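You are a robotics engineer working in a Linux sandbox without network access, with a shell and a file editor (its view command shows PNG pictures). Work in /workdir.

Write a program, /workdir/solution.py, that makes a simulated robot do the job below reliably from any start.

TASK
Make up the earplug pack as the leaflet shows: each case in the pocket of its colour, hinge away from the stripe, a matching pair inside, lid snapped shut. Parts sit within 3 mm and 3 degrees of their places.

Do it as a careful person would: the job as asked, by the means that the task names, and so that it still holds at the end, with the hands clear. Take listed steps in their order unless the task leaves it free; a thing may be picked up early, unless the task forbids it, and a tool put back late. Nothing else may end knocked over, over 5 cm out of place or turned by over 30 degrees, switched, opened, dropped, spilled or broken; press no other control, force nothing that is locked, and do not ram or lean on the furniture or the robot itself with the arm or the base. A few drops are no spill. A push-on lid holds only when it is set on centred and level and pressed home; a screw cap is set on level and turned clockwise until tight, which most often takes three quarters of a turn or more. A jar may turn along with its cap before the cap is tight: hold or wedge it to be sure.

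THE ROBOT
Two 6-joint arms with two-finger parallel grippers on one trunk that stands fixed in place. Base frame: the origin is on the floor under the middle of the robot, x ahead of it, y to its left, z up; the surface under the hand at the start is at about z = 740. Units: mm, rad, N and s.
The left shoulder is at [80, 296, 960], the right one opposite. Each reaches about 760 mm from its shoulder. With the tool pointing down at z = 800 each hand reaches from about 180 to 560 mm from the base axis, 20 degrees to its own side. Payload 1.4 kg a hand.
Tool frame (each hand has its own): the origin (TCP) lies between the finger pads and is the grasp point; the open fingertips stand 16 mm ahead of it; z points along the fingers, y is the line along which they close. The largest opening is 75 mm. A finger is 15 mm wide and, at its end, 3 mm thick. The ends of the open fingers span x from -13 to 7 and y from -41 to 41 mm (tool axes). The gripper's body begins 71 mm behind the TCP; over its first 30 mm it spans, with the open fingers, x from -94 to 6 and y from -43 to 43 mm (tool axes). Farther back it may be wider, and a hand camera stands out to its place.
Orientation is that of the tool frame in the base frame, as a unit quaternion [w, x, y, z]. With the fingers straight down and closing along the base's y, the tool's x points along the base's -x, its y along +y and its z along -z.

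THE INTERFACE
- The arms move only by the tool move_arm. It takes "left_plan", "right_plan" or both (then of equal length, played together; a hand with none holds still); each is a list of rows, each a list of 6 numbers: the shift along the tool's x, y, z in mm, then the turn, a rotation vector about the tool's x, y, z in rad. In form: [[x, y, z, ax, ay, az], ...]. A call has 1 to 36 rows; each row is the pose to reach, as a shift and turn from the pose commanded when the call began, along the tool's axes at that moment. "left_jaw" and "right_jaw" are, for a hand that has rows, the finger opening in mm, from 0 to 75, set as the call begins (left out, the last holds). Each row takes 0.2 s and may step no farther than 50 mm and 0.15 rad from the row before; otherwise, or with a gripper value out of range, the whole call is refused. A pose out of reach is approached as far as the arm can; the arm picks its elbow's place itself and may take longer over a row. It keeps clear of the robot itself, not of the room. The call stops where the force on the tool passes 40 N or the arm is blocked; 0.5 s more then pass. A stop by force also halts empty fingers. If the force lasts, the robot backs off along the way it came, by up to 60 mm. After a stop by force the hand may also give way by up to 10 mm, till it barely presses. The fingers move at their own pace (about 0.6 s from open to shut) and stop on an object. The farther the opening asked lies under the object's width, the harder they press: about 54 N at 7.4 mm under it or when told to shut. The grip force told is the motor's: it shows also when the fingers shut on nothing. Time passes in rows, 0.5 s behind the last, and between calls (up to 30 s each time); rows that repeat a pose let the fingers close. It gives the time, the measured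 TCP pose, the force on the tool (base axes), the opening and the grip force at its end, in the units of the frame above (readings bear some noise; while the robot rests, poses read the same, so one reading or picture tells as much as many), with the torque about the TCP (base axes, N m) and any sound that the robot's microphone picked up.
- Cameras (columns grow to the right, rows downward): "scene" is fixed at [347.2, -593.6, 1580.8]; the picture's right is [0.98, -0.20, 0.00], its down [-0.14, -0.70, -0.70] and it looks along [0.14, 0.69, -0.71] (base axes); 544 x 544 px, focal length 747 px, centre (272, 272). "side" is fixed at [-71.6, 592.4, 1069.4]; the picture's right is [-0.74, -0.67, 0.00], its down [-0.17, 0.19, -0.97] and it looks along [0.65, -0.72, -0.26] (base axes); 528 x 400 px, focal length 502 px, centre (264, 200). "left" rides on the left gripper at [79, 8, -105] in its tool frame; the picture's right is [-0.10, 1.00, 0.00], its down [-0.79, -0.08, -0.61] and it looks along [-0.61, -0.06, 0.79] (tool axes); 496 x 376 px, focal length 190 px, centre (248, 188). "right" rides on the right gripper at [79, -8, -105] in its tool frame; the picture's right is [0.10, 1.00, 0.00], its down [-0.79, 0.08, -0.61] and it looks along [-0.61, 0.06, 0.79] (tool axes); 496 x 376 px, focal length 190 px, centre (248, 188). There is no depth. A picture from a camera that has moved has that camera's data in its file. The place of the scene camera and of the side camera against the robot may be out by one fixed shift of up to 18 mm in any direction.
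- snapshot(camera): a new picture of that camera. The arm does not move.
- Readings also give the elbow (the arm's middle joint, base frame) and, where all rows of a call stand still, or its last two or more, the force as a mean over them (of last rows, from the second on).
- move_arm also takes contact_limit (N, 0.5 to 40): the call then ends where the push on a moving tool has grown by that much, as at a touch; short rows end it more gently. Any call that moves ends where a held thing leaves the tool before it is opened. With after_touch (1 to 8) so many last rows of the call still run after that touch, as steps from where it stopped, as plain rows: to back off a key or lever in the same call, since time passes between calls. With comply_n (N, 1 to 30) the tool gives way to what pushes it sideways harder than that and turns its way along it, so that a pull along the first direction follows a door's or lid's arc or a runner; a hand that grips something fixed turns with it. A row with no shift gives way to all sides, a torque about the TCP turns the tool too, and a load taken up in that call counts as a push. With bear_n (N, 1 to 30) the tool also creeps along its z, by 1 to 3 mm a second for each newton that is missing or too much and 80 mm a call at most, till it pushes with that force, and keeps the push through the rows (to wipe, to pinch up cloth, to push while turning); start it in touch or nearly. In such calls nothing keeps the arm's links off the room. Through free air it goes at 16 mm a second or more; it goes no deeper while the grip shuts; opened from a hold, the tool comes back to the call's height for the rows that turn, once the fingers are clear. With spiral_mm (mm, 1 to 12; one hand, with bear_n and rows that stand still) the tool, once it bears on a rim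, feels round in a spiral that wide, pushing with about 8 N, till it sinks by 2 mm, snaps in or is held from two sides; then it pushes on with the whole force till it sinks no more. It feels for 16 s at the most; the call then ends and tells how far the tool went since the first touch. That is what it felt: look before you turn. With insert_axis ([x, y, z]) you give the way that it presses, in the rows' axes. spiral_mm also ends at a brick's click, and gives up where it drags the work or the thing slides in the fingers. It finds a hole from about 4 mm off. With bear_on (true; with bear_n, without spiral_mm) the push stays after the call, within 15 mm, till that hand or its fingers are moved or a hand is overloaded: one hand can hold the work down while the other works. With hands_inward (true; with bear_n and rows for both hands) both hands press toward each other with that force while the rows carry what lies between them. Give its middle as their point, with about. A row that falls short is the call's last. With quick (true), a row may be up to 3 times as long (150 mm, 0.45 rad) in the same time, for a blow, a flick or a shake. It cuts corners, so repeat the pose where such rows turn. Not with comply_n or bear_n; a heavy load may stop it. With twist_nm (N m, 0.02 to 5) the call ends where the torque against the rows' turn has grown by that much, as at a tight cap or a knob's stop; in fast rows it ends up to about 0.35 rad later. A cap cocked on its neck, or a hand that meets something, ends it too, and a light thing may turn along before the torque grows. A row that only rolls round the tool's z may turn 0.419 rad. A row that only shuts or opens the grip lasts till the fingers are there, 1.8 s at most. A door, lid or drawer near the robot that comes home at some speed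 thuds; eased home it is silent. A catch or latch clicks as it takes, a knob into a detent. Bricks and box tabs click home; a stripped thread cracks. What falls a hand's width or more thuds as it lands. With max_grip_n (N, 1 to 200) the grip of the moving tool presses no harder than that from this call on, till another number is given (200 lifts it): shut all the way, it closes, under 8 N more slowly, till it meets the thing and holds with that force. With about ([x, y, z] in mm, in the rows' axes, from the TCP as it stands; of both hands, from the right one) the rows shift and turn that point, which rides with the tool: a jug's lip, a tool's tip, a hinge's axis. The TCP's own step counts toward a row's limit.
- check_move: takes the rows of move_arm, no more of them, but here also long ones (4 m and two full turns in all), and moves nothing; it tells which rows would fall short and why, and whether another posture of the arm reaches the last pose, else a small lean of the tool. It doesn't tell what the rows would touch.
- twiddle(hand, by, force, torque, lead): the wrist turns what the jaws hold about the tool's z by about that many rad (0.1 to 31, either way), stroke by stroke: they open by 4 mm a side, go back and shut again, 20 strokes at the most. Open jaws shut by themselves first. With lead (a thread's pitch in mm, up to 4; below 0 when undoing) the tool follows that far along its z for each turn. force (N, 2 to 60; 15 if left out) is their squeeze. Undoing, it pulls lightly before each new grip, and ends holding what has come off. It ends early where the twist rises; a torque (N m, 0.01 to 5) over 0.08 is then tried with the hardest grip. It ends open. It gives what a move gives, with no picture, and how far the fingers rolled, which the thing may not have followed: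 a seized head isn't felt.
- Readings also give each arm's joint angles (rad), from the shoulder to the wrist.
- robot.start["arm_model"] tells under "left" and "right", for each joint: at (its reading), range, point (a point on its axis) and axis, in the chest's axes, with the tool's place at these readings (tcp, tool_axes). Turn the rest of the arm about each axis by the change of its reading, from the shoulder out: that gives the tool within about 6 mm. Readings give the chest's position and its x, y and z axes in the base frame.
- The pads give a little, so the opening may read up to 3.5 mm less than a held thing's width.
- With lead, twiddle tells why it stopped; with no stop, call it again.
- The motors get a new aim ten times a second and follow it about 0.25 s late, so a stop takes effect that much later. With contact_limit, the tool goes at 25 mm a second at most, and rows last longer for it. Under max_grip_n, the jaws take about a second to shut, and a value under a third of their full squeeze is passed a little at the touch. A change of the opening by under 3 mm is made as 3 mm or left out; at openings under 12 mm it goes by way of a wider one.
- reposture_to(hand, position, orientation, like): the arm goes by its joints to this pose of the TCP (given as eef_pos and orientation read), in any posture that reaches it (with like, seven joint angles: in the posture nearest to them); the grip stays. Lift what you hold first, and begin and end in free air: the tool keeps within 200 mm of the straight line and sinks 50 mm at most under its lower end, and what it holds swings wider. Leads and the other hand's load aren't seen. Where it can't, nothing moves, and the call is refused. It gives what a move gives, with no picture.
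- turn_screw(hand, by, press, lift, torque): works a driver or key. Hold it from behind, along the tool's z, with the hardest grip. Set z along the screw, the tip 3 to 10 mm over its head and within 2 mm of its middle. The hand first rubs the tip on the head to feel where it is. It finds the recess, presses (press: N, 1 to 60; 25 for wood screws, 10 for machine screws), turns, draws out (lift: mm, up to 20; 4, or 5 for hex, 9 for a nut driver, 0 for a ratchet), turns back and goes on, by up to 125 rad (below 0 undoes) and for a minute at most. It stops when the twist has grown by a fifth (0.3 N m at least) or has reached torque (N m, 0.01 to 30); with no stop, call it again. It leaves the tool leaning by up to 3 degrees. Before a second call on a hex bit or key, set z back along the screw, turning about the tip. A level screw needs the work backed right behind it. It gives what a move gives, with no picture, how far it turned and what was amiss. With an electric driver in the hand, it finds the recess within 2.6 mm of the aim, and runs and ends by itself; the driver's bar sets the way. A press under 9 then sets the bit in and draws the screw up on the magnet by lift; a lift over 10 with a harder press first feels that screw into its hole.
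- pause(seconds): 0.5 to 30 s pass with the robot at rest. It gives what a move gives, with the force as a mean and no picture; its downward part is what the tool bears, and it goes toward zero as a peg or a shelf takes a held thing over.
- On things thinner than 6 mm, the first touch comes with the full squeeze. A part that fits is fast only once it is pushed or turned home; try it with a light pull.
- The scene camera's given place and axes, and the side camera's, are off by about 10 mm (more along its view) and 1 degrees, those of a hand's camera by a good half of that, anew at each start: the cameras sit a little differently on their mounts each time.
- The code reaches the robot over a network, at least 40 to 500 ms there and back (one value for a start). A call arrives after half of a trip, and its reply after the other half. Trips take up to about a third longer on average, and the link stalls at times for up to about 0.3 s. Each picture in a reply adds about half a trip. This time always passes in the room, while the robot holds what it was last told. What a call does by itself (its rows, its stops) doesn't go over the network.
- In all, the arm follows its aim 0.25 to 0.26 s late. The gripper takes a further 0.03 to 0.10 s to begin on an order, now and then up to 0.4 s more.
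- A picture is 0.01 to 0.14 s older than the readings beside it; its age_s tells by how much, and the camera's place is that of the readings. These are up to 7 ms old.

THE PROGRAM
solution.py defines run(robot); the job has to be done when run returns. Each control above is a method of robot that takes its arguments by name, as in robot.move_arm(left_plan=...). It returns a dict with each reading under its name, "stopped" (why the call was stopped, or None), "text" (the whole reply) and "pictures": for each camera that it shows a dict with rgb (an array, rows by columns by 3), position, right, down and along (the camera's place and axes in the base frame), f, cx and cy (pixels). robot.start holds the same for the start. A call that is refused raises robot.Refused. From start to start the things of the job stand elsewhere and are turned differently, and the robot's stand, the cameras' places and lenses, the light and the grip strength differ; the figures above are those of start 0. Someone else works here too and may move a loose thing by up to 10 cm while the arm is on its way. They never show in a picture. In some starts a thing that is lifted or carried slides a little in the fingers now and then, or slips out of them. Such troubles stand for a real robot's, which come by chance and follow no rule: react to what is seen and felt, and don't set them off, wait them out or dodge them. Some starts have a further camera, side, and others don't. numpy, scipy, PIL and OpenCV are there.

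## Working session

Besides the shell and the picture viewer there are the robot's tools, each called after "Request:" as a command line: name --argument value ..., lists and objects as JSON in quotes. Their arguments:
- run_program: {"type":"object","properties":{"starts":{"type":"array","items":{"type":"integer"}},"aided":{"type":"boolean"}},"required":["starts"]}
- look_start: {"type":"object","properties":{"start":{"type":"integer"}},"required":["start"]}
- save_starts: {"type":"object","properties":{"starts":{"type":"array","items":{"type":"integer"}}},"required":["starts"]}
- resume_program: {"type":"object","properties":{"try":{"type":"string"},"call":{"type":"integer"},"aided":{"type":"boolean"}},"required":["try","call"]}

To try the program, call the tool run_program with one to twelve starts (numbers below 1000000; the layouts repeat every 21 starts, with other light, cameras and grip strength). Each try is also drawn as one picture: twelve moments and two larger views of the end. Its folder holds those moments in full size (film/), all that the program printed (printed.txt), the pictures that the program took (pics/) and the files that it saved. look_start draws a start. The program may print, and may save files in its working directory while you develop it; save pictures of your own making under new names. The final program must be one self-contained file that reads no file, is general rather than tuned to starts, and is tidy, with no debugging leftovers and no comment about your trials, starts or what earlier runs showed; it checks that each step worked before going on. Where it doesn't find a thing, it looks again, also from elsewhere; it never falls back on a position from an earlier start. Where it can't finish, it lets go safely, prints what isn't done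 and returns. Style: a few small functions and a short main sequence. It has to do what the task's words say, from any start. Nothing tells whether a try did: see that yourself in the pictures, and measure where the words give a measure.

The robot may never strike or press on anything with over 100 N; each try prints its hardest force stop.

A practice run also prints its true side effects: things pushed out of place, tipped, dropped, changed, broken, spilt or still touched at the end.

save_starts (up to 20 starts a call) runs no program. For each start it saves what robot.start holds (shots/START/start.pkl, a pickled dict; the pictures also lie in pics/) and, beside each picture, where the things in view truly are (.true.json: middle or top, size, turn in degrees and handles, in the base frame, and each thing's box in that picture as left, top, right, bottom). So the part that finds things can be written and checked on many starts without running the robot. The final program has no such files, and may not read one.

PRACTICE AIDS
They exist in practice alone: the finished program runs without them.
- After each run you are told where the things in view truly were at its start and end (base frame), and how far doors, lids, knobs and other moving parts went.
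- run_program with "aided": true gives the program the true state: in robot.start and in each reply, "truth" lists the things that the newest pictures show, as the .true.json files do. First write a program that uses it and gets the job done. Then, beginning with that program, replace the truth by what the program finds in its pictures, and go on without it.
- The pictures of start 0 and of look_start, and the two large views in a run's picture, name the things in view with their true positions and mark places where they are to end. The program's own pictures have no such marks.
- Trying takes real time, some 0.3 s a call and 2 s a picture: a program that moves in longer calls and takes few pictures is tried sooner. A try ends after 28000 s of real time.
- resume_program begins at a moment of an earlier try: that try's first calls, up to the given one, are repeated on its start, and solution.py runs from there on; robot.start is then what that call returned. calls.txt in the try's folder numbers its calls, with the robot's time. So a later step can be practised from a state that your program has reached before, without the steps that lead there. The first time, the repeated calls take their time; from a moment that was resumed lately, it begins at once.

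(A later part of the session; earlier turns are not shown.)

```bash
cd /workdir && cat p6_hand.py p7_task.py
```

```text
# ---------------------------------------------------------------- picking, placing and shutting

TRAVEL, OVER_LIDS = 45.0, 64.0  # the fingertips' height on the way, and where they cross an open lid
HOVER = 10.0  # how far above its place a thing is lined up
LID_REACH = 37.7  # from a hinge to the fingers that touch the free edge of its lid


@dataclass
class Grip:
    """A way to hold a thing."""
    width: float  # the opening that the fingers read on it
    ready: float  # the opening on the way down to it
    release: float  # the opening that lets it go
    squeeze: float
    leeway: tuple  # how far from their place the fingertips may be
    pose: np.ndarray = None  # of the fingertips, on the thing


@dataclass
class Landing:
    """How a kind of thing is lowered into its place."""
    fit: tuple  # how far from over its place it may be when it is lowered
    lowest: float  # the least height of the fingertips there
    sink: float  # how far it is steered beyond its place
    leeway: tuple  # how far from its place it may be let go


GRIPS = {"case": Grip(34.3, 47, 44, 15, (2.5, 1.2, 0.9)), "wall": Grip(1.0, 15, 12, 10, (2.0, 1.5, 0.9)),
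         "plug": Grip(10.7, 21, 14, 10, (1.8, 1.2, 0.8))}
LANDINGS = {"case": Landing((1.0, 0.7, 3), 0, 2, (2.2, 2.0, 2.1)), "plug": Landing((1.4, 0.8, 3), 16.2, 0.2, (2.2, 1.3, 1.2))}


def grips(thing, by_wall=False):
    """The ways to hold a thing, the best first: across it, and on demand by one wall of a case."""
    spots = [(thing.kind, (0, 0, 6.5) if thing.kind == "case" else (-5.5, 0, -0.8), 0)]
    if by_wall and thing.kind == "case":
        spots += [("wall", (-16.7, 0, 6.5), np.pi / 2), ("wall", (0, 16.7, 6.5), 0), ("wall", (0, -16.7, 6.5), 0)]
    for (name, middle, heading), flip, lean in product(spots, (0, np.pi), np.radians([28, 33, 38, 43, 15, 5])):
        yield replace(GRIPS[name], pose=flat_pose(*middle, heading + flip) @ pose((-3, 0, 0), hand_axes(lean)))


def clearance(scene, thing, points):
    """How far points keep from all but one thing, on their way straight down."""
    bodies = [FIXTURE[part] for part in (TRAY_PART, *STAND_PARTS)]
    bodies += [apply(other.pose, other.corners())[part] for other in scene.known(but=thing) for part in other.parts()]
    gaps = [-cv2.pointPolygonTest(cv2.convexHull(body[:, :2].astype(np.float32)), (x, y), True)
            for body in bodies for x, y, z in points if z < body[:, 2].max()]
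    return min(gaps + list(LEAFLET_FOOT + LEAFLET_SLOPE * points[:, 2] - points[:, 0]))


def free_grips(scene, thing, places, room, by_wall=False):
    """The grips for which the open hand has room when the thing lies at these places."""
    for grip in grips(thing, by_wall):
        hand = np.vstack(both_fingers(FINGER, grip.ready) + (PALM, HAND_CAMERA)) - FINGERTIP
        if all(clearance(scene, thing, apply(place @ grip.pose, hand)) > room for place in places):
            yield grip


def weights_for(leeway, heading=0.0, swing=np.zeros(6)):
    """Weighs a change of pose by its leeway, as it will stand after a swing has undone its height."""
    shear = np.eye(6) - np.outer(swing * [1, 1, 0, 1, 1, 1], np.eye(6)[2])
    return np.kron(np.eye(2), turn([0, 0, -heading])) @ shear / np.array([*leeway, *np.radians([2.5, 3, 1.5])])[:, None]


def rise(arm, height=TRAVEL):
    if arm.tips[2, 3] < height - 8:
        arm.go(at_height(arm.tips, height), pace=10)


def travel(arm, target, height=TRAVEL, **options):
    """Rises, then goes over to a pose above the target."""
    rise(arm)
    arm.go(at_height(target, height), **options)


def settle(arm, aim, weights):
    """Corrects the hand until it is where aim(), which looks anew each time, wants it."""
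    for tries in range(10):
        change = difference(aim(), arm.tips)
        if np.abs(weights @ change).max() < 1 + 0.1 * tries:
            return
        arm.nudge(change, weights)
    raise Trouble(f"the {arm.side} hand doesn't get to its place")


def holds(arm, grip):
    return abs(arm.opening - grip.width) < 2.5


def pick(arm, thing, grip):
    """Grips a thing. Gives the grip as it has turned out."""
    def aim():
        view = arm.look()
        if thing.kind == "case":
            seen, match = fit_lying(view, thing)
            if match < 0.45:
                raise Trouble(f"the {thing} isn't where it was")
            thing.pose = seen.pose
        return thing.pose @ grip.pose

    travel(arm, thing.pose @ grip.pose, opening=grip.ready)
    before = thing.pose
    sight(arm.look(), thing, arm.scene)
    change = difference(thing.pose, before)
    if thing.lost or thing.on_lid or np.linalg.norm(change[:3]) > 6 or abs(change[5]) > 0.3:
        thing.lost = True
        raise Trouble(f"the {thing} isn't where it was")
    arm.go(shifted(thing.pose @ grip.pose, [0, 0, 1]), pace=8)
    settle(arm, aim, weights_for(grip.leeway, yaw_of(arm.tips)))
    square = flat_pose(*grip.pose[:3, 3], yaw_of(grip.pose))
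    offset = inverse(thing.pose @ square) @ arm.tips
    arm.set_fingers(0, rows=6, max_grip_n=grip.squeeze)
    if not holds(arm, grip):
        arm.set_fingers(grip.ready)
        raise Trouble(f"the fingers missed the {thing}")
    return replace(grip, pose=square @ pose(offset[:3, 3] * [1, 0, 1], hand_axes(np.arctan2(offset[0, 2], -offset[2, 2]))))


def look_at_held(arm, thing, grip):
    """Looks how a thing lies in the fingers, in case that it has slid. Gives their pose on it."""
    thing.pose = arm.tips @ inverse(grip.pose)
    view = arm.look()
    if not holds(arm, grip):
        raise Trouble(f"the {thing} has slipped out")
    thing.pose = arm.tips @ inverse(grip.pose)
    if thing.kind == "case" or thing.pose[0, 3] < -30:
        thing.pose = fit_thing([view], thing, [0.15, 0.3, 1.0, 0.003, 0.02, 0.02, 0.005])[0].pose
    return inverse(thing.pose) @ arm.tips


def let_go(arm, thing, grip, place):
    arm.set_fingers(grip.release)
    thing.pose = place
    arm.lower(-8)
    rise(arm)


def set_down(arm, thing, grip, place):
    """Sets a held thing down on the bare board."""
    target = place @ grip.pose
    travel(arm, target)
    with suppress(Trouble):
        look_at_held(arm, thing, grip)
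    arm.go(shifted(target, [0, 0, 5]), pace=8)
    arm.lower(arm.tips[2, 3] - target[2, 3])
    let_go(arm, thing, grip, place)


def put(arm, thing, grip, goal):
    """Fits a held thing into its place, goal()."""
    landing = LANDINGS[thing.kind]

    def aim(height, hold):
        target = goal() @ hold
        target = at_height(target, max(target[2, 3], landing.lowest))
        return shifted(moved_by(target, swing * (height - 2)), [0, 0, 2]) if height else target

    def land(gap):
        for _ in range(3):
            arm.lower(gap + landing.sink)
            *aside, gap = -difference(aim(0, look_at_held(arm, thing, grip)), arm.tips)[:3]
            if gap < leeway[2]:
                break
        return np.all(np.abs([*aside, gap]) < leeway)

    swing = arm.swing(arm.joints_for(goal() @ grip.pose, arm.joints)[0])
    if thing.kind == "plug":
        travel(arm, shifted(aim(0, grip.pose), [-45 - aim(0, grip.pose)[0, 3], 0, 0]))
        grip = replace(grip, pose=look_at_held(arm, thing, grip))
    travel(arm, aim(HOVER, grip.pose))
    for tries in range(8):
        leeway = np.array(landing.leeway) * (1 + 0.08 * tries)
        arm.go(aim(HOVER, look_at_held(arm, thing, grip)), pace=8)
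        settle(arm, lambda: aim(HOVER, look_at_held(arm, thing, grip)), weights_for(landing.fit, swing=swing))
        if land(arm.tips[2, 3] - aim(0, inverse(thing.pose) @ arm.tips)[2, 3]):
            return let_go(arm, thing, grip, goal())
    raise Trouble(f"the {thing} doesn't go down into its place")


def rock_back(arm, case):
    """Brings a case that lies on its lid back onto its base, by drawing its raised wall down."""
    arm.look()
    for point in ((8, 0, 30), (8, 0, 18), (-24, 0, 16)):
        arm.go(pose(apply(case.pose, point), arm.tips[:3, :3]), pace=4)
    case.on_lid = False
    rise(arm)


def lid_path(case, lean):
    """Poses for the fingers, whose near edges push a lid's free edge up and towards its hinge.

    Pushed so, the case stays down in its pocket. Once the lid lies along the fingers, their tips
    carry it on round until it is flat."""
    outward = np.exp(1j * lean)
    run_up = LID_REACH * np.exp(1j * (np.pi - LID_OPEN)) + outward * np.array([7 - 19j, 6 - 16j, 4.5 - 13j, 2.5 - 9.5j, -5.5j, -3 - 1.5j])
    sweep = (LID_REACH - 3.5) * np.exp(1j * np.linspace(np.radians(39), lean + np.radians(81), 14)) - 2
    tips = np.append(run_up, sweep) - 10j * outward
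    carry_on = abs(tips[-1] + 2) * np.exp(1j * np.linspace(np.angle(tips[-1] + 2), np.radians(162), 8)[1:]) - 2
    return [case.pose @ pose(HINGE + (tip.real, 0, tip.imag), hand_axes(lean)) for tip in np.append(tips, carry_on)]


def shut_lid(arm, path):
    """Swings a lid over and, without letting it spring back, presses it home till it clicks."""
    def aim():
        arm.look()
        return path[0]

    rise(arm, OVER_LIDS + 3)
    travel(arm, path[0], OVER_LIDS, opening=14)
    with suppress(Trouble):
        arm.look()
    arm.go(shifted(path[0], [1, 0, 10]), pace=8)
    arm.go(aim(), pace=4)
    settle(arm, aim, weights_for((2, 2, 2)))
    clicks = arm.clicks
    arm.trace(path[1:], touching=True)
    for force in (7, 11, 16, 22):
        if arm.clicks == clicks and arm.tips[2, 3] > 19:
            arm.press(force)
    arm.lower(-8)
    arm.go(shifted(arm.tips, [-8, 0, 28]), pace=8)


# ---------------------------------------------------------------- the job

PLUG_SLOT = 7.6  # from the middle of a case to each of its plugs
NOSE_DOWN = np.radians(12)  # a plug goes in tip first, so that it hardly falls when it is let go
SETTLING = flat_pose(-2.6, 0, -2.6, np.radians(1.5))  # how a plug moves from the fingers to its rest
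LOOKOUTS = [(x, y, 100) for x in (40, -35, -130) for y in (210, 70, -70, -210)]
RESTING_PLACES = [(-55, 0), (-35, 0), (-35, 84), (-35, -84), (-35, 165), (-35, -165)]


def park(arm):
    if not arm.parked:
        rise(arm)
        arm.go(inverse(arm.board) @ pose((340, 330 * arm.sign, 930), hand_axes(np.radians(10))), pace=25)
        arm.parked = True


def overview(arm, y=130, **options):
    arm.go(inverse(arm.board) @ pose((470, y * arm.sign, 890), hand_axes(np.radians(12))), **options)


def take_turn(arms, arm):
    """Clears the other arm away, and makes sure that this one knows where the board is."""
    for other in arms:
        if other is not arm:
            park(other)
    for y in (130, 210, 50):
        if not arm.sees_board:
            rise(arm)
            overview(arm, y, opening=45)
            with suppress(Trouble):
                arm.find_mount()
                arm.find_board()
    if not arm.sees_board:
        raise Trouble("the board isn't to be seen")
    return arm


def nearest_first(arms, place):
    return sorted(arms, key=lambda arm: -arm.sign * apply(arm.board, place)[1])


def go_over(arms, place, leans=(12, 20, 28, 35)):
    """Takes fingertips to a place: those of the arm that is out if it can, as steeply as it can."""
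    for arm, lean in product(sorted(nearest_first(arms, place), key=lambda arm: arm.parked), leans):
        target = pose(place, hand_axes(np.radians(lean)))
        if arm.reaches(target, 0.62):
            travel(take_turn(arms, arm), target, place[2], opening=14)
            return arm
    raise Trouble("no arm reaches that far")


def survey(arms, arm):
    """Has an arm look over its half of the board."""
    travel(take_turn(arms, arm), pose((-35, 140 * arm.sign, 0), hand_axes(np.radians(16))), 110)
    view = arm.look()
    arm.scene.pocket_ys.update(stripes_in(view))
    for thing in arm.scene.things:
        if thing.lost:
            sight(view, thing, arm.scene)


def search(arms, thing):
    """Looks for a thing from beside where it last was, then from one place after another."""
    x, y, _ = thing.pose[:3, 3]
    beside = (np.clip(x - 20, -130, 40), y - np.copysign(100, y), 55)
    thing.lost = True
    for place in [beside] + sorted(LOOKOUTS, key=lambda place: np.hypot(place[0] - x, place[1] - y)):
        with suppress(Trouble):
            if sight(go_over(arms, place).look(), thing, arms[0].scene):
                return
    raise Trouble(f"the {thing} isn't to be seen")


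def find_pocket(arms, colour):
    for y in POCKET_YS:
        if colour not in arms[0].scene.pocket_ys:
            arms[0].scene.pocket_ys.update(stripes_in(go_over(arms, (-10, y, 70)).look()))
    if colour not in arms[0].scene.pocket_ys:
        raise Trouble(f"the {colour} stripe isn't to be seen")


def resting_place(scene, thing, yaw=0.0):
    """A free place on the board where a thing can be set down and gripped anew."""
    places = [flat_pose(x, y, rest_height(thing.kind, x, y), yaw) for x, y in RESTING_PLACES]
    outline = thing.corners() * ([1, 1, 1] if thing.kind == "case" else [1.5, 3, 1]) - [0, 0, 6]
    return max(places, key=lambda place: min(clearance(scene, thing, apply(place, outline)), 7))


def carriers(arms, choices, start, end, elbow):
    """The arms and grips that reach from one pose of a thing to another, the best first."""
    for grip, arm in product(choices, nearest_first(arms, (start[:3, 3] + end[:3, 3]) / 2)):
        if all(arm.reaches(at_height(place @ grip.pose, z), elbow) for place in (end, start) for z in (5, TRAVEL)):
            yield arm, grip


def plan(arms, thing, goal):
    """An arm and a grip for a thing, and a stop on the way if they can't bring it right to its goal."""
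    scene = arms[0].scene
    stops = [resting_place(scene, thing, yaw) for yaw in np.radians([0, 90, -90])]
    for room, elbow in ((3, 0.85), (3, 0.62), (0, 0.45), (-99, 0.45)):
        for arm, grip in carriers(arms, free_grips(scene, thing, [thing.pose], room), thing.pose, goal, elbow):
            return arm, grip, None
        for stop in stops:
            if any(carriers(arms, free_grips(scene, thing, [stop], room), stop, goal, elbow)):
                choices = free_grips(scene, thing, [thing.pose, stop], room, by_wall=True)
                for arm, grip in carriers(arms, choices, thing.pose, stop, elbow):
                    return arm, grip, stop
    thing.lost = True
    raise Trouble(f"no arm reaches the {thing}")


def plan_lid(arms, case):
    """An arm and a path for shutting a lid, with the hand as steep as the arm's reach allows."""
    for elbow, lean, arm in product((0.8, 0.6, 0.4), (30, 34, 38, 42, 46), nearest_first(arms, case.pose[:3, 3])):
        path = lid_path(case, np.radians(lean))
        if arm.reaches(at_height(path[0], OVER_LIDS), elbow):
            return take_turn(arms, arm), path
    raise Trouble(f"no arm reaches the lid of the {case}")


def carry(arm, thing, grip, goal, stop):
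    """Picks a thing and puts it at its goal or at a stop. If that fails, it is set down on the board."""
    grip = pick(arm, thing, grip)
    try:
        if stop is None:
            put(arm, thing, grip, goal)
        else:
            set_down(arm, thing, grip, stop)
    except Trouble:
        thing.pose, thing.lost = arm.tips @ inverse(grip.pose), True
        if holds(arm, grip):
            set_down(arm, thing, grip, resting_place(arm.scene, thing))
        raise


def bring(arms, thing, goal):
    """Brings a thing to goal(), by way of stops on the board where one grip can't do it."""
    for _ in range(4):
        if thing.lost or thing.on_lid:
            search(arms, thing)
        if thing.on_lid:
            rock_back(go_over(arms, apply(thing.pose, (8, 0, 55)), (35, 43)), thing)
        arm, grip, stop = plan(arms, thing, goal())
        carry(take_turn(arms, arm), thing, grip, goal, stop)
        if stop is None:
            return
    raise Trouble(f"the {thing} can't be turned to fit")


def inspect(arms, case):
    """Looks from two sides whether a case sits in its pocket, and whether its lid is shut."""
    scene = arms[0].scene
    views = [go_over(arms, (10, scene.pocket_ys[case.colour] + aside, 55)).look() for aside in (45, -45)]
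    pocket = scene.pocket(case.colour)
    fits = [fit_thing(views, replace(case, pose=pocket, lid=lid), [2, 2, 2, 0.05, 0.05, 0.05, 0.02]) for lid in (0, LID_OPEN)]
    shut = fits[0][1] > fits[1][1] + 0.18
    seen, share = fits[0 if shut else 1]
    limits = [3.5, 2.5, 3.5, 0.08, 0.12, 0.042 if shut else 0.07]
    case.placed = share > 0.5 and np.all(np.abs(difference(seen.pose, pocket)) < limits)
    case.pose, case.lost = pocket, not case.placed
    if share > 0.5:
        case.lid = 0.0 if shut else LID_OPEN


def count_plugs(arms, colour):
    """Looks into a case, and notes the plugs that lie in it."""
    scene = arms[0].scene
    view, case = go_over(arms, (50, scene.pocket_ys[colour], 55)).look(), scene.cases[colour]
    if fit_lying(view, replace(case, pose=scene.pocket(colour)))[1] < 0.45:
        case.placed, case.lost = False, True
        raise Trouble(f"the {case} has left its pocket")
    ys = plugs_in(view, scene.pocket(colour))
    for number, plug in enumerate(scene.plugs[colour]):
        plug.lost, plug.placed = (plug.lost or plug.placed) and number >= len(ys), number < len(ys)
        if plug.placed:
            plug.pose = scene.pocket(colour) @ pose((0, ys[number], CASE_FLOOR + PLUG_RADIUS))


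def free_slot(scene, colour):
    """The pose in which the next plug goes into a case: on the side that the first one leaves free."""
    pocket, first = scene.pocket(colour), scene.plugs[colour][0]
    taken = (inverse(pocket) @ first.pose)[1, 3] if first.placed else -PLUG_SLOT
    y = -np.copysign(np.clip(2 * PLUG_SLOT - abs(taken), PLUG_SLOT, 9), taken)
    return pocket @ pose((0, y, CASE_FLOOR + PLUG_RADIUS)) @ inverse(SETTLING) @ pose(axes=turn([0, NOSE_DOWN, 0]))


def seat_case(arms, colour):
    scene = arms[0].scene
    case = scene.cases[colour]
    if not case.placed:
        find_pocket(arms, colour)
        bring(arms, case, lambda: scene.pocket(colour))
        inspect(arms, case)
        if case.placed and case.lid and scene.plugs[colour][0].placed:
            count_plugs(arms, colour)
    if not case.placed:
        raise Trouble(f"the {case} doesn't sit in its pocket")


def fill_case(arms, colour):
    scene = arms[0].scene
    seat_case(arms, colour)
    for plug in scene.plugs[colour]:
        if plug.lost:
            count_plugs(arms, colour)
        if not plug.placed:
            bring(arms, plug, lambda: free_slot(scene, colour))
            plug.lost = True
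            count_plugs(arms, colour)
        if not plug.placed:
            raise Trouble(f"a {plug} isn't in its case")


def shut_case(arms, colour):
    case = arms[0].scene.cases[colour]
    fill_case(arms, colour)
    if case.lid:
        case.pose = arms[0].scene.pocket(colour)
        try:
            shut_lid(*plan_lid(arms, case))
        finally:
            inspect(arms, case)
    if case.lid or not case.placed:
        raise Trouble(f"the {case} isn't shut in its pocket")


def confirm_case(arms, colour):
    inspect(arms, arms[0].scene.cases[colour])
    shut_case(arms, colour)


def attempt(step, arms, subject, tries=6):
    """Repeats a step until it has worked. Gives what was last amiss if it never does."""
    for _ in range(tries):
        try:
            return step(arms, subject)
        except (Trouble, arms[0].robot.Refused) as trouble:
            amiss = str(trouble)
    return amiss


def run(robot):
    scene = Scene()
    arms = [Arm(robot, "left", scene), Arm(robot, "right", scene)]
    for arm in arms:
        attempt(survey, arms, arm)
    amiss = {}
    for step, colour in product((seat_case, fill_case, shut_case, confirm_case), COLOURS):
        amiss[colour] = attempt(step, arms, colour, 2 if amiss.get(colour) else 6)
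    for arm in arms:
        attempt(lambda _, subject: park(subject), arms, arm)
    for colour in COLOURS:
        print(f"The {colour} case is not done: {amiss[colour]}." if amiss[colour] else f"The {colour} case is done.")
```

```bash
cd /workdir && cat hooks.py e22.py sm.py pic.py show.py
```

```text
# ---------------------------------------------------------------- development hooks
import pickle, time, traceback, os
np.set_printoptions(precision=1, suppress=True, linewidth=220)
_LOG, _F, _T = [], open("log.txt", "w"), {"n": 0, "truth": None, "calls": 0}
def note(*a): print(*a, file=_F, flush=True)
def _ps(T):
    return f"({T[0,3]:.1f},{T[1,3]:.1f},{T[2,3]:.1f}|r{np.degrees(np.arcsin(T[2,1])):.1f} p{np.degrees(np.arctan2(-T[2,0],abs(T[2,2]))):.1f} y{np.degrees(yaw_of(T)):.1f})"
def _d(e): return f"{e[:3]}{np.degrees(e[3:])}"
_play = Arm.play
def play(self, commands, opening=None, **o):
    q0, t0 = self.joints, self.tips
    try: _play(self, commands, opening, **o)
    finally:
        r = self.reading
        _LOG.append(dict(side=self.side, q0=q0, q=self.joints, cmd=np.array(commands), tips=self.tips, n=_T["calls"], f=r[self.side + "_force"], m=r[self.side + "_wrist_torque"], w=self.opening, text=r["text"][-300:]))
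        extra = {k: v for k, v in r.items() if not k.startswith(("left", "right", "chest")) and k not in ("text", "pictures", "clock", "truth", "arm_model") and v}
        note(f" {_T['calls']:3d} {self.side[0]} {len(commands)}r {_ps(self.tips)} dq{((commands[-1]-q0)*1e3).round().astype(int)} miss{((commands[-1]-self.joints)*1e3).round().astype(int)} w{self.opening:.1f} F{np.array(r[self.side+'_force']).round().astype(int)}", extra or "")
Arm.play = play
class _Robot:
    def __init__(s, r): s.r, s.start, s.Refused = r, r.start, r.Refused
    def __getattr__(s, name):
        def call(**k):
            out = getattr(s.r, name)(**k); _T["calls"] += 1
            if name == "snapshot": _T["truth"] = out.get("truth")
            if name == "pause": note(f" {_T['calls']:3d} pause", out.get("heard") or "")
            return out
        return call
_snap = Arm.snapshot
def snapshot(self):
    v = _snap(self); v.n = _T["calls"]; _T["creep"] = np.linalg.norm(apply(v.camera, self.tool_from_camera) - self.reading[self.side + "_eef_pos"]); return v
Arm.snapshot = snapshot
_fc = fit_camera
def fit_camera(view, tray, root, doubt):
    out = _fc(view, tray, root, doubt); _T["cam"] = f"sh {out[1]:.2f} chi {np.linalg.norm(out[0][:6]):.1f} tray{tray[:2,3]}"; return out
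_look = Arm.look
def look(self, *a, **k):
    before = self.tips
    try: v = _look(self, *a, **k)
    except Trouble: note("     look failed", _T.get("cam")); raise
    note(f" {_T['calls']:3d} look {_ps(self.tips)} jump{(self.tips-before)[:3,3]} {_T['cam']} c{_T['creep']:.1f}")
    _LOG.append(dict(look=_T["calls"], side=self.side, camera=v.camera, mount=self.mount, w=self.opening, q=self.joints, tips=self.tips, truth=_T["truth"], clutter=[(t.kind, t.colour, t.pose, t.lid) for t in self.scene.known()], tray=self.scene.tray))
    return v
Arm.look = look
_ft = fit_thing
def _true(t):
    T = [u for u in (_T["truth"] or {}) if isinstance(u, dict) and u["name"].endswith(t.kind)] if not isinstance(_T["truth"], dict) else []
    B = [u for u in (_T["truth"] or []) if u["name"] == "earplug board"]
    if B: _T["board"] = np.array(B[0]["centre"])
    if not T or "board" not in _T: return ""
    u = min(T, key=lambda u: np.linalg.norm(u["centre"] - _T["board"] - t.pose[:3, 3]))
    return f"TRUE {u['centre'] - _T['board'] - [0, 0, 5.2 * (t.kind == 'case')]} t{u['tilt']} y{u['yaw'] + 90:.0f}"
def fit_thing(views, thing, spread):
    t, share = _ft(views, thing, spread); view = views[-1]
    if not _T.get("quiet"):
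        note(f"       {t} {_ps(t.pose)} d{(t.pose-thing.pose)[:3,3]} lid {np.degrees(t.lid):.0f} sh {share:.2f} ov {overlap(view, t):.2f}", _true(t))
        _LOG.append(dict(fit=getattr(view, "n", 0), camera=view.camera, thing=(t.kind, t.colour, t.pose, t.lid), was=thing.pose))
    return t, share
_st = candidates
def candidates(*a):
    _T["quiet"] = True; out = _st(*a); _T["quiet"] = False
    for t, m in sorted(out, key=lambda f: -f[1])[:1] + sorted((f for f in out if f[0].on_lid), key=lambda f: -f[1])[:1]: note(f"       spot {t} {_ps(t.pose)} {m:.2f}", "ON LID" if t.on_lid else "")
    return out
def _trace(name):
    f = globals().get(name)
    def g(*a, **k):
        note(name.upper(), *[getattr(x, "side", None) or (_ps(x) if isinstance(x, np.ndarray) and x.shape == (4, 4) else str(x)) for x in a if isinstance(x, (Arm, Thing, str, np.ndarray))])
        try: return f(*a, **k)
        except Trouble as e:
            if not hasattr(e, "told"): note("TROUBLE in", name, e); e.told = 1
            raise
    g.nm = name
    if f: globals()[name] = g
for _n in "pick put rock_back set_down search plan_lid inspect survey seat_case fill_case shut_case confirm_case".split(): _trace(_n)
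def tr(arm, case, tag):
    T = _T["truth"]
    if not T or "board" not in _T: return
    b = _T["board"]
    lid = [u for u in T if u["name"] == case.colour + " case lid"]
    cs = [u for u in T if u["name"] == "tinted case"]
    c = min(cs, key=lambda u: np.linalg.norm(u["centre"] - b - case.pose[:3, 3]))
    t = ([u for u in T if u["name"] == "pack tray"] + [dict(centre=b, yaw=-90)])[0]
    ps = [u for u in T if u["name"] == "silicone plug" and np.abs(np.subtract(u["centre"], c["centre"])).max() < 25]
    f = (inverse(case.pose) @ arm.tips)[:3, 3]
    note("  TR", tag, case.colour, "f", f, "lid", lid[0]["now"] if lid else None, "case", c["centre"] - b, c["yaw"] + 90, c["tilt"], "tray", (t["centre"] - b)[:2], t["yaw"] + 90, *[f"P{np.subtract(u['centre'], c['centre'])}{u['yaw'] + 90:.0f},{u['tilt']}" for u in ps])
    return lid[0]["now"] if lid else None, c["tilt"], c["centre"][2] - b[2]
def checkpoint(arms):
    state = [{k: v for k, v in vars(a).items() if k not in ("robot", "scene", "chain")} for a in arms]
    sc = arms[0].scene
    pickle.dump((state, [vars(a.chain) for a in arms], [vars(t) for t in sc.things], sc.pocket_ys, sc.tray), open(f"state{_T['calls']}.pkl", "wb"))
    note("CHECKPOINT", _T["calls"])
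def restore(robot, path):
    state, chains, things, ys, tray = pickle.load(open(path, "rb"))
    scene = Scene(); scene.pocket_ys, scene.tray = ys, tray; arms = []
    for t, v in zip(scene.things, things): vars(t).update(v)
    for s, c in zip(state, chains):
        a = Arm.__new__(Arm); vars(a).update(s); a.robot, a.scene, a.chain = robot, scene, Chain.__new__(Chain); vars(a.chain).update(c); arms.append(a)
    return arms
_fm = fit_mount
def fit_mount(*a):
    out = _fm(*a); note("  mount share", round(out[1], 2), _d(difference(out[0], a[0]))); return out
_pi = plugs_in
def plugs_in(*a):
    out = _pi(*a); note("  PLUGS", np.array(out)); return out
_at = attempt
def attempt(step, arms, subject, *a):
    out = _at(step, arms, subject, *a)
    if isinstance(subject, str):
        tr(arms[0], arms[0].scene.cases[subject], getattr(step, "nm", "")); checkpoint(arms)
    return out
_run = run
def run(robot):
    try: _run(_Robot(robot))
    except Exception: note(traceback.format_exc()); print(traceback.format_exc()[-300:])
    finally: pickle.dump(_LOG, open("log.pkl", "wb"))
# scatter the cases with the robot, forget, seat them
def scatter(arms, case, rng):
    scene, home = arms[0].scene, case.pose
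    while True:
        d, th, yaw = rng.uniform(45, 95), rng.uniform(0, 6.28), rng.uniform(-3.14, 3.14)
        case.pose = far = flat_pose(home[0, 3] + d * np.cos(th), home[1, 3] + d * np.sin(th), 0, yaw)
        if not ((np.abs(apply(far, (14, 0, 0))[:2]) < BOARD_HALF - 8).all() and (np.abs(far[:2, 3]) < BOARD_HALF - 10).all() and clearance(scene, case, apply(far, case.corners() - [0, 0, 4])) > 3): continue
        steps = []
        try:
            for _ in range(4):
                arm, grip, stop = plan(arms, case, home)
                steps.append((arm, grip, case.pose))
                if stop is None: break
                case.pose = stop
            break
        except Trouble: pass
    case.pose, case.lost = home, False
    note("SCATTER", _ps(far))
    for arm, grip, place in steps[::-1]:
        set_down(take_turn(arms, arm), case, pick(arm, case, grip), place)
    case.pose = home
    note("SCATTERED")
def run(robot):
    scene = Scene(); arms = [Arm(robot, "left", scene), Arm(robot, "right", scene)]
    for arm in arms: attempt(survey, arms, arm)
    rng = np.random.default_rng(int(robot.start["left_eef_pos"][0] * 10))
    for colour in COLOURS:
        try: scatter(arms, scene.cases[colour], rng)
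        except Trouble as e: note("scatter failed", e)
        print(attempt(seat_case, arms, colour), end=" ")
"""short summary of runs: python sm.py 017"""
import sys,glob,re
for f in sorted(glob.glob(f'/workdir/runs/{sys.argv[1]}*/log.txt')):
    t=open(f).read().split('\n');n=0;o=[]
    for l in t:
        m=re.match(r' *(\d+) ',l)
        if m: n=m.group(1)
        if l.startswith('TROUBLE in'): o.append(f'{n}:{l[11:][:110]}')
        if 'Error' in l or 'Refused' in l: o.append(l[:100])
    print(f.split('/')[-2],n,'calls');[print('    ',x) for x in o]
from dev import *
def rawpic(run,n):
    k=[int(l.split()[0]) for l in open(f'runs/{run}/calls.txt') if 'snapshot' in l];fs=sorted((f for f in glob.glob(f'runs/{run}/pics/*.png') if '/000_' not in f),key=lambda f:int(f.split('/')[-1].split('_')[0]));return fs[k.index(n)]
if __name__=='__main__':
    ims=[gam(cv2.imread(rawpic(a.split(':')[0],int(a.split(':')[1]))),.7) for a in sys.argv[1:]]
    cv2.imwrite('v/a.png',grid(ims,2))
from dev import *
def load(run): return pickle.load(open(f'runs/{run}/log.pkl','rb'))
def getview(run,n,L=None,wb=True):
    L=L or load(run);d=[d for d in L if d.get('look')==n][0]
    k=[int(l.split()[0]) for l in open(f'runs/{run}/calls.txt') if 'snapshot' in l];fs=sorted((f for f in glob.glob(f'runs/{run}/pics/*.png') if '/000_' not in f),key=lambda f:int(f.split('/')[-1].split('_')[0]));f=fs[k.index(n)];j=json.load(open(f[:-4]+'.json'))
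    j=j.get('camera',j);j['rgb']=cv2.imread(f)[:,:,::-1]
    v=View(j,gains(run,d['side'],L) if wb else 1.0);v.camera=d['camera'];hide_hand(v,d['mount'],d['w']);return v,d
_G={}
def gains(run,side,L):
    if (run,side) not in _G: _G[run,side]=white_balance(getview(run,[d['look'] for d in L if 'look' in d and d['side']==side][0],L,False)[0])
    return _G[run,side]
def crop(run,n,half=(62,50),s=4,things=None,over=True,g=.7):
    L=load(run);v,d=getview(run,n,L)
    T=things or [Thing(*e['thing']) for e in L if e.get('fit')==n][-1:]
    O=[body_outline(v,apply(inverse(v.camera)@t.pose,t.corners()),t.parts(),t.colour+' tint',CASE_LINES if t.kind=='case' else []) for t in T]
    c=v.pixels(T[0].pose[:3,3]+[10*(T[0].kind=='case'),0,10*(T[0].kind=='case')] if T else d['tips'][:3,3])
    c=np.clip(c,half,np.array([496,376])-half).astype(int)
    im=draw(v,O if over else [],s=s,g=g)[s*(c[1]-half[1]):s*(c[1]+half[1]),s*(c[0]-half[0]):s*(c[0]+half[0])].copy()
    cv2.putText(im,str(n),(3,14),0,.5,(255,255,255));return im
if __name__=='__main__':
    a=sys.argv;o={k:eval(v) for k,v in (x.split('=') for x in a[3:])};n=o.pop('n',3)
    cv2.imwrite('v/a.png',grid([crop(a[1],int(k),**o) for k in a[2].split(',')],n))
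```

```bash
cd /workdir && awk '/^ 2(3[0-9]|[4-6][0-9])/{p=1} p' runs/042_start1053/log.txt | cut -c1-190 | head -120
```

```text
 230 r 3r (-61.8,-0.7,6.7|r-0.3 p27.2 y0.2) dq[0 0 0 0 0 0] miss[0 2 0 0 0 0] w44.1 F[0 0 1] 
 231 r 7r (-60.5,0.6,11.1|r0.0 p27.5 y0.2) dq[  0 -16   0   0   0   0] miss[ 0 -7  0  0  0  0] w44.1 F[ 1  1 -1] 
 232 r 8r (-59.9,2.5,46.9|r0.2 p27.6 y0.3) dq[ -1 -55 -42  97   0  -1] miss[-1 -1  9 -4  2  1] w44.1 F[2 2 0] 
PICK right blue case
 233 r 36r (-71.4,-4.2,44.2|r0.0 p38.0 y89.8) dq[ -165   -92   232  -192  -852 -1556] miss[ 3  1 -5  5  1 -1] w14.1 F[-1  0  0] 
 234 look (-70.8,-5.7,45.0|r-0.1 p37.9 y89.6) jump[ 0.6 -1.4  0.8] sh 0.91 chi 1.7 tray[0.1 0.1] c1.5
       blue case (-56.9,-0.4,-0.0|r0.0 p0.0 y0.6) d[-1.9 -0.4 -0. ] lid 147 sh 0.73 ov 0.68 TRUE [-57.   -1.   -0.2] t0 y0
 235 r 9r (-72.8,-4.4,7.7|r0.1 p37.8 y90.7) dq[   6   74   33 -102   -7  -11] miss[  2  -3   8 -11   0   5] w14.1 F[ 0 -1  1] 
 236 look (-72.8,-4.5,7.4|r0.1 p37.8 y90.6) jump[ 0.  -0.1 -0.3] sh 0.87 chi 1.3 tray[-0.1  0.1] c1.4
       blue case (-57.2,-2.2,-0.0|r0.0 p0.0 y1.9) d[-0.3 -1.8 -0. ] lid 147 sh 0.76 ov 0.59 TRUE [-57.   -1.   -0.2] t0 y0
 237 r 6r (-72.8,-4.5,7.4|r0.1 p37.8 y90.6) dq[0 0 0 0 0 0] miss[0 0 0 0 0 0] w1.1 F[1 0 0] 
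SET_DOWN right blue case (78.5,-136.8,0.0|r0.0 p0.0 y-113.9)
 238 r 8r (-72.1,-4.6,44.6|r0.1 p37.8 y90.5) dq[ -1 -73 -35 109   0  -1] miss[ 1 -2  2  1  0  0] w1.1 F[2 0 0] 
 239 r 36r (82.6,-119.5,44.7|r-0.1 p37.7 y-23.7) dq[-118  281 -520  199 1038 1649] miss[-3  0  0 -2  0  0] w1.1 F[-1 -1  0] 
 240 look (81.5,-119.1,44.4|r-0.0 p37.6 y-23.6) jump[-1.1  0.4 -0.4] sh 0.98 chi 1.0 tray[-0.1  0.1] c0.5
       blue case (76.5,-135.1,37.4|r-0.2 p0.2 y-112.8) d[0.  0.  0.4] lid 147 sh 0.82 ov 0.79 TRUE [  78.  -135.    36.8] t0 y247
 241 r 9r (83.1,-119.4,12.9|r0.1 p37.8 y-23.8) dq[ -2  50  35 -87   4   1] miss[-2  1  0 -1  0 -2] w1.1 F[-4 -3  0] 
 242 r 6r (82.9,-119.5,12.4|r0.0 p37.8 y-23.8) dq[ 0 10  0  0  0  0] miss[0 9 0 0 0 0] w1.1 F[-1 -1  1] 
 243 r 3r (83.1,-119.4,12.9|r0.1 p37.8 y-23.8) dq[0 0 0 0 0 0] miss[0 1 0 0 0 0] w12.2 F[ 1  0 -1] 
 244 r 7r (83.0,-119.4,15.0|r0.2 p37.9 y-23.8) dq[  0 -14   0   0   0   0] miss[ 0 -8 -4  0  0  0] w12.2 F[ 6  3 -1] 
 245 r 8r (82.4,-119.3,45.3|r0.3 p38.0 y-23.8) dq[ -1 -43 -40  82   0  -1] miss[ -1   6 -12   8   0   0] w12.2 F[-1  0  0] 
SCATTERED
SEAT_CASE blue
PICK right blue case
 246 r 14r (20.7,-166.2,41.9|r0.1 p27.5 y0.8) dq[-110 -285  493 -216 -333 -466] miss[ 2 -6 -1 -1  4 -3] w47.1 F[3 0 0] 
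 247 look (20.8,-164.9,42.1|r0.1 p27.6 y1.0) jump[0.2 1.3 0.2] sh 0.93 chi 1.5 tray[-0.2  0.2] c0.4
       blue case (31.2,-162.2,-0.0|r0.0 p0.0 y-17.5) d[ 6.2  3.4 -0. ] lid 147 sh 0.16 ov 0.23 TRUE [  78.  -137.     7.8] t33 y246
       spot blue case (79.8,-131.7,0.0|r0.0 p-0.0 y-112.7) 0.81 ON LID
       spot blue case (79.8,-131.7,0.0|r0.0 p-0.0 y-112.7) 0.81 ON LID
TROUBLE in pick the blue case isn't where it was
SEAT_CASE blue
SEARCH blue case
 248 r 11r (39.4,-29.2,55.8|r-0.1 p28.0 y0.2) dq[ 221  375 -766  431  100  220] miss[ -4  -7  18 -11  -1   0] w14.1 F[4 4 0] 
 249 look (38.1,-29.3,53.9|r-0.2 p27.8 y0.3) jump[-1.3 -0.1 -1.8] sh 0.94 chi 2.4 tray[-0.2  0.2] c0.2
       spot blue case (79.0,-130.4,0.0|r0.0 p-0.0 y-112.5) 0.68 ON LID
       spot blue case (79.0,-130.4,0.0|r0.0 p-0.0 y-112.5) 0.68 ON LID
 250 r 10r (75.0,-141.0,51.7|r-0.0 p34.6 y-0.2) dq[-197 -260  547 -446  -35 -202] miss[ 5 -2 -6  1  3  0] w14.1 F[2 1 0] 
ROCK_BACK right blue case
 251 look (75.8,-142.4,52.2|r0.0 p34.6 y-0.4) jump[ 0.9 -1.4  0.5] sh 0.96 chi 1.2 tray[-0.1  0.1] c0.8
 252 r 10r (76.3,-138.2,32.0|r0.1 p34.6 y-0.2) dq[  9  43  13 -54   5   8] miss[ 2  4  1 -3  4  5] w14.1 F[2 1 1] 
 253 r 8r (74.4,-139.2,16.5|r-0.1 p34.3 y-0.2) dq[  1  24  15 -38   1   1] miss[ 1  0 -3 -3  1  1] w14.1 F[2 1 0] 
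 254 r 13r (88.3,-109.3,15.9|r-0.2 p34.3 y-0.4) dq[  44  113 -221  117   22   39] miss[ 1  1 -3  2 -3 -1] w14.1 F[0 0 0] 
 255 r 7r (89.8,-108.4,47.6|r0.2 p34.8 y-0.3) dq[ -1 -42 -38  80   0  -1] miss[ 0  7 -6 10  2  0] w14.1 F[1 0 1] 
PICK right blue case
 256 r 12r (82.1,-114.4,45.3|r-0.1 p37.9 y-22.4) dq[ 48  38 -63 126 246 387] miss[ 1  3 -4  0  2  3] w14.1 F[-3 -2  0] 
 257 look (81.9,-113.3,46.4|r0.0 p37.9 y-22.3) jump[-0.2  1.1  1.2] sh 0.96 chi 1.1 tray[-0.2  0.2] c0.6
       blue case (76.2,-133.1,0.0|r0.0 p-0.0 y-119.9) d[-2.8 -2.7  0. ] lid 147 sh 0.12 ov 0.41 TRUE [  79.  -136.     7.8] t32 y251
       spot blue case (80.1,-128.7,0.0|r0.0 p-0.0 y-108.7) 0.64 ON LID
       spot blue case (80.1,-128.7,0.0|r0.0 p-0.0 y-108.7) 0.64 ON LID
TROUBLE in pick the blue case isn't where it was
SEAT_CASE blue
SEARCH blue case
 258 r 13r (39.4,-29.3,56.4|r-0.1 p27.9 y-0.1) dq[ 106  109 -295  231 -229 -221] miss[ 0  3  0 -5 -1 -2] w14.1 F[-1 -1 -1] 
 259 look (39.9,-30.0,56.1|r-0.0 p27.9 y-0.2) jump[ 0.5 -0.7 -0.2] sh 0.95 chi 0.8 tray[-0.2  0.2] c0.3
       spot blue case (79.6,-128.4,-0.0|r0.0 p-0.0 y-108.3) 0.66 ON LID
       spot blue case (79.6,-128.4,-0.0|r0.0 p-0.0 y-108.3) 0.66 ON LID
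 260 r 10r (78.0,-136.9,52.7|r-0.0 p34.8 y-0.1) dq[-191 -260  555 -452  -35 -206] miss[ 3 -9  9 -3  2  1] w14.1 F[5 2 0] 
ROCK_BACK right blue case
 261 look (77.5,-137.2,52.5|r-0.2 p34.7 y0.0) jump[-0.5 -0.3 -0.3] sh 0.97 chi 0.9 tray[-0.2  0.2] c0.4
 262 r 10r (77.2,-137.1,28.9|r-0.2 p35.0 y-0.3) dq[  3  35  28 -63   2   3] miss[  1   2 -11  12  -3  -2] w14.1 F[ 1 -1 -1] 
 263 r 7r (77.5,-136.8,17.4|r-0.3 p35.0 y-0.7) dq[  2  20   8 -28   1   2] miss[ 0 -3  3 -2 -5 -5] w14.1 F[1 0 0] 
 264 r 13r (85.9,-106.1,15.4|r-0.4 p34.8 y-0.4) dq[  47   99 -190  101   24   42] miss[ 0  2 -5  0  2  4] w14.1 F[0 0 0] 
 265 r 7r (89.1,-105.4,49.8|r-0.0 p35.4 y-0.5) dq[ -1 -44 -37  81   0  -1] miss[ 1  4  7  2  0 -1] w14.1 F[5 2 2] 
PICK right blue case
 266 r 11r (81.4,-111.6,44.4|r-0.1 p37.9 y-18.1) dq[ 37  15 -10  67 199 305] miss[ 0  1 -5  3  2  3] w14.1 F[0 1 0] 
 267 look (81.1,-110.4,44.5|r0.1 p37.9 y-18.1) jump[-0.3  1.2  0. ] sh 0.98 chi 1.2 tray[-0.2  0.3] c0.6
       blue case (80.2,-133.7,0.0|r0.0 p-0.0 y-116.9) d[ 0.6 -5.3  0. ] lid 147 sh 0.13 ov 0.40 TRUE [  79.  -135.     7.8] t32 y255
       spot blue case (78.9,-127.9,0.0|r0.0 p-0.0 y-103.1) 0.61 ON LID
       spot blue case (78.9,-127.9,0.0|r0.0 p-0.0 y-103.1) 0.61 ON LID
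TROUBLE in pick the blue case isn't where it was
SEAT_CASE blue
SEARCH blue case
 268 r 12r (39.1,-25.8,54.9|r-0.0 p28.0 y0.1) dq[ 109  139 -365  306 -193 -146] miss[-4 -5 10 -5 -1 -1] w14.1 F[5 4 1] 
 270 pause 
 271 look (38.4,-27.5,52.3|r-0.3 p27.7 y0.0) jump[-0.7 -1.7 -2.6] sh 0.96 chi 1.0 tray[-0.2  0.2] c0.5
       spot blue case (78.6,-127.4,0.0|r0.0 p-0.0 y-103.3) 0.59 ON LID
       spot blue case (78.6,-127.4,0.0|r0.0 p-0.0 y-103.3) 0.59 ON LID
 272 r 10r (76.3,-136.4,52.5|r-0.1 p34.7 y-0.2) dq[-196 -273  567 -456  -37 -205] miss[ 1 -5  2 -2 -1 -1] w14.1 F[6 3 0] 
ROCK_BACK right blue case
 273 look (75.8,-136.6,52.3|r-0.2 p34.6 y-0.1) jump[-0.5 -0.2 -0.2] sh 0.97 chi 0.6 tray[-0.2  0.2] c0.4
 274 r 10r (76.6,-136.1,28.5|r-0.4 p34.4 y-0.4) dq[  2  40  18 -58   1   2] miss[ 0 -5  4 -4 -4 -3] w14.1 F[-2 -1  0] 
 275 r 7r (76.6,-136.1,16.3|r-0.3 p34.4 y-0.5) dq[  2  20   6 -26   1   1] miss[ 2 -1 -6  7  1 -1] w14.1 F[-2 -1  0] 
 276 r 13r (85.1,-104.6,17.1|r-0.4 p34.6 y-0.7) dq[  50   91 -179   99   25   45] miss[ 0  0  4 -2 -5 -2] w14.1 F[1 1 1] 
 277 r 7r (85.8,-103.8,49.4|r-0.1 p35.1 y-0.7) dq[ -1 -41 -36  77   0  -1] miss[-1 10 -5  4  0 -1] w14.1 F[-5 -3  0] 
PICK right blue case
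 278 r 9r (79.9,-110.8,45.1|r-0.1 p33.0 y-13.3) dq[   7   52 -106  150   91  218] miss[ 0 -4  8 -6 -1  1] w14.1 F[3 2 1] 
 279 look (79.9,-110.4,45.5|r-0.1 p33.0 y-13.2) jump[-0.   0.4  0.4] sh 0.95 chi 0.4 tray[-0.2  0.2] c0.4
       blue case (80.2,-131.0,0.0|r0.0 p-0.0 y-110.4) d[ 1.7 -3.5  0. ] lid 147 sh 0.13 ov 0.45 TRUE [  80.  -132.     7.8] t31 y260
       spot blue case (79.3,-125.2,0.0|r0.0 p-0.0 y-98.3) 0.64 ON LID
       spot blue case (79.3,-125.2,0.0|r0.0 p-0.0 y-98.3) 0.64 ON LID
TROUBLE in pick the blue case isn't where it was
SEAT_CASE blue
SEARCH blue case
 280 r 9r (38.7,-23.5,55.2|r0.1 p28.0 y0.2) dq[ 139  115 -290  221  -91  -63] miss[-3  3 -6  3  1  0] w14.1 F[5 4 2] 
 281 look (38.1,-21.9,55.3|r0.1 p28.0 y0.4) jump[-0.7  1.5  0.1] sh 0.94 chi 1.9 tray[-0.2  0.2] c0.4
       spot blue case (81.5,-124.2,-0.0|r0.0 p-0.0 y-101.4) 0.57 ON LID
       spot blue case (81.5,-124.2,-0.0|r0.0 p-0.0 y-101.4) 0.57 ON LID
 282 r 8r (39.3,-72.2,99.0|r-0.3 p27.9 y0.2) dq[ -78 -197  205  -23  -26  -69] miss[  2   4 -11   3  -1   6] w14.1 F[3 2 2] 
 283 look (40.7,-74.7,99.4|r-0.4 p27.9 y-0.1) jump[ 1.4 -2.5  0.4] sh 0.95 chi 1.6 tray[-0.1  0.1] c0.6
       spot blue case (79.6,-125.8,0.0|r0.0 p-0.0 y-98.6) 0.75 ON LID
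       spot blue case (79.6,-125.8,0.0|r0.0 p-0.0 y-98.6) 0.75 ON LID
 284 r 9r (78.3,-134.9,51.8|r-0.2 p34.6 y0.1) dq[-117  -67  354 -429  -11 -131] miss[ 2 -8  5 -3  1  4] w14.1 F[ 5  2 -1] 
ROCK_BACK right blue case
 285 look (76.9,-133.3,50.9|r-0.2 p34.5 y0.3) jump[-1.4  1.7 -0.8] sh 0.97 chi 1.2 tray[-0.2  0.2] c0.1
 286 r 10r (78.8,-132.7,30.9|r-0.1 p34.7 y0.3) dq[ -1  38  17 -55  -1  -1] miss[-1  2 -1  3 -1 -1] w14.1 F[2 1 0] 
 287 r 8r (76.9,-133.7,17.4|r-0.1 p34.7 y0.3) dq[ -1  19  19 -38  -1  -1] miss[ -1   5 -12   7  -1  -1] w14.1 F[-4 -2 -1] 
 288 r 13r (83.2,-103.0,15.7|r-0.2 p34.7 y-0.1) dq[  51   87 -166   90   26   45] miss[ 1  0  0 -1 -4 -4] w14.1 F[-2 -1  0] 
 289 r 7r (82.9,-102.8,43.8|r-0.2 p34.7 y-0.1) dq[ -1 -44 -37  80   0  -1] miss[-1 -1 -4  4  0 -1] w14.1 F[-2 -2  0] 
PICK right blue case
 290 r 8r (81.0,-108.3,45.6|r0.2 p33.2 y-8.4) dq[  1  29 -77 112  59 144] miss[ 1 -2  5  3  3  4] w14.1 F[-2 -1 -1] 
 291 look (81.5,-108.9,45.5|r0.3 p33.2 y-8.5) jump[ 0.4 -0.5 -0.1] sh 0.97 chi 0.8 tray[-0.2  0.2] c0.6
       blue case (81.3,-129.5,0.0|r0.0 p-0.0 y-107.4) d[ 1.6 -3.7  0. ] lid 147 sh 0.14 ov 0.46 TRUE [  81.  -131.     7.8] t31 y266
       spot blue case (79.4,-124.1,0.0|r0.0 p-0.0 y-92.8) 0.60 ON LID
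       spot blue case (79.4,-124.1,0.0|r0.0 p-0.0 y-92.8) 0.60 ON LID
TROUBLE in pick the blue case isn't where it was
SEAT_CASE blue
SEARCH blue case
 292 r 9r (36.3,-21.3,53.4|r-0.1 p34.7 y0.1) dq[171 -21   7  -6  27  12] miss[-8 -2  0 -6 -2 -7] w14.1 F[3 2 0] 
 293 look (36.3,-20.3,53.5|r-0.1 p34.7 y0.2) jump[-0.1  0.9  0.1] sh 0.92 chi 1.2 tray[-0.3  0.2] c0.5
       spot blue case (60.8,-113.1,7.8|r0.0 p0.0 y-84.2) 0.62 ON LID
```

```bash
cd /workdir && ls runs/042_start1053 runs/042_start1057 | head -40; cat runs/042_start1057/printed.txt | head; grep -n "SCATTER\|TROUBLE\|^PICK\|^SET_DOWN\|^PUT\|^SEARCH\|^ROCK" runs/042_start1057/log.txt | cut -c1-160
```

```text
runs/042_start1053:
calls.txt
film
film.png
log.pkl
log.txt
pics
printed.txt
solution.py
state140.pkl
state216.pkl
state301.pkl
state61.pkl

runs/042_start1057:
calls.txt
film
film.png
log.pkl
log.txt
pics
printed.txt
solution.py
state167.pkl
state252.pkl
state292.pkl
state87.pkl
None None None None 33:SCATTER (87.8,150.3,0.0|r0.0 p0.0 y-141.2)
35:PICK left red case
43:SET_DOWN left red case (-35.0,0.0,0.0|r0.0 p0.0 y-90.0)
54:PICK left red case
65:SET_DOWN left red case (87.8,150.3,0.0|r0.0 p0.0 y-141.2)
75:SCATTERED
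77:PICK left red case
83:TROUBLE in pick the red case isn't where it was
85:SEARCH red case
90:PICK left red case
102:SET_DOWN left red case (-35.0,0.0,0.0|r0.0 p0.0 y-90.0)
112:PICK left red case
122:PUT left red case
145:SCATTER (75.7,-259.0,0.0|r0.0 p-0.0 y132.0)
147:PICK right yellow case
158:SET_DOWN right yellow case (-35.0,0.0,0.0|r0.0 p-0.0 y90.0)
169:PICK right yellow case
183:SET_DOWN right yellow case (75.7,-259.0,0.0|r0.0 p-0.0 y132.0)
193:SCATTERED
195:PICK right yellow case
201:TROUBLE in pick the yellow case isn't where it was
203:SEARCH yellow case
208:PICK right yellow case
216:SET_DOWN right yellow case (-35.0,0.0,0.0|r0.0 p-0.0 y90.0)
226:PICK right yellow case
240:PUT right yellow case
270:SCATTER (85.0,230.1,0.0|r0.0 p0.0 y-152.9)
271:PICK left green case
282:SET_DOWN left green case (-35.0,0.0,0.0|r0.0 p0.0 y-90.0)
293:PICK left green case
306:SET_DOWN left green case (85.0,230.1,0.0|r0.0 p0.0 y-152.9)
317:SCATTERED
319:PICK left green case
325:TROUBLE in pick the green case isn't where it was
327:SEARCH green case
332:PICK left green case
344:SET_DOWN left green case (-35.0,0.0,0.0|r0.0 p-0.0 y90.0)
356:PICK right green case
374:PUT right green case
403:SCATTER (79.3,-205.5,0.0|r0.0 p0.0 y-20.3)
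404:PICK right blue case
412:SET_DOWN right blue case (79.3,-205.5,0.0|r0.0 p0.0 y-20.3)
422:SCATTERED
424:PICK right blue case
430:TROUBLE in pick the blue case isn't where it was
432:SEARCH blue case
437:PICK right blue case
448:PUT right blue case
```

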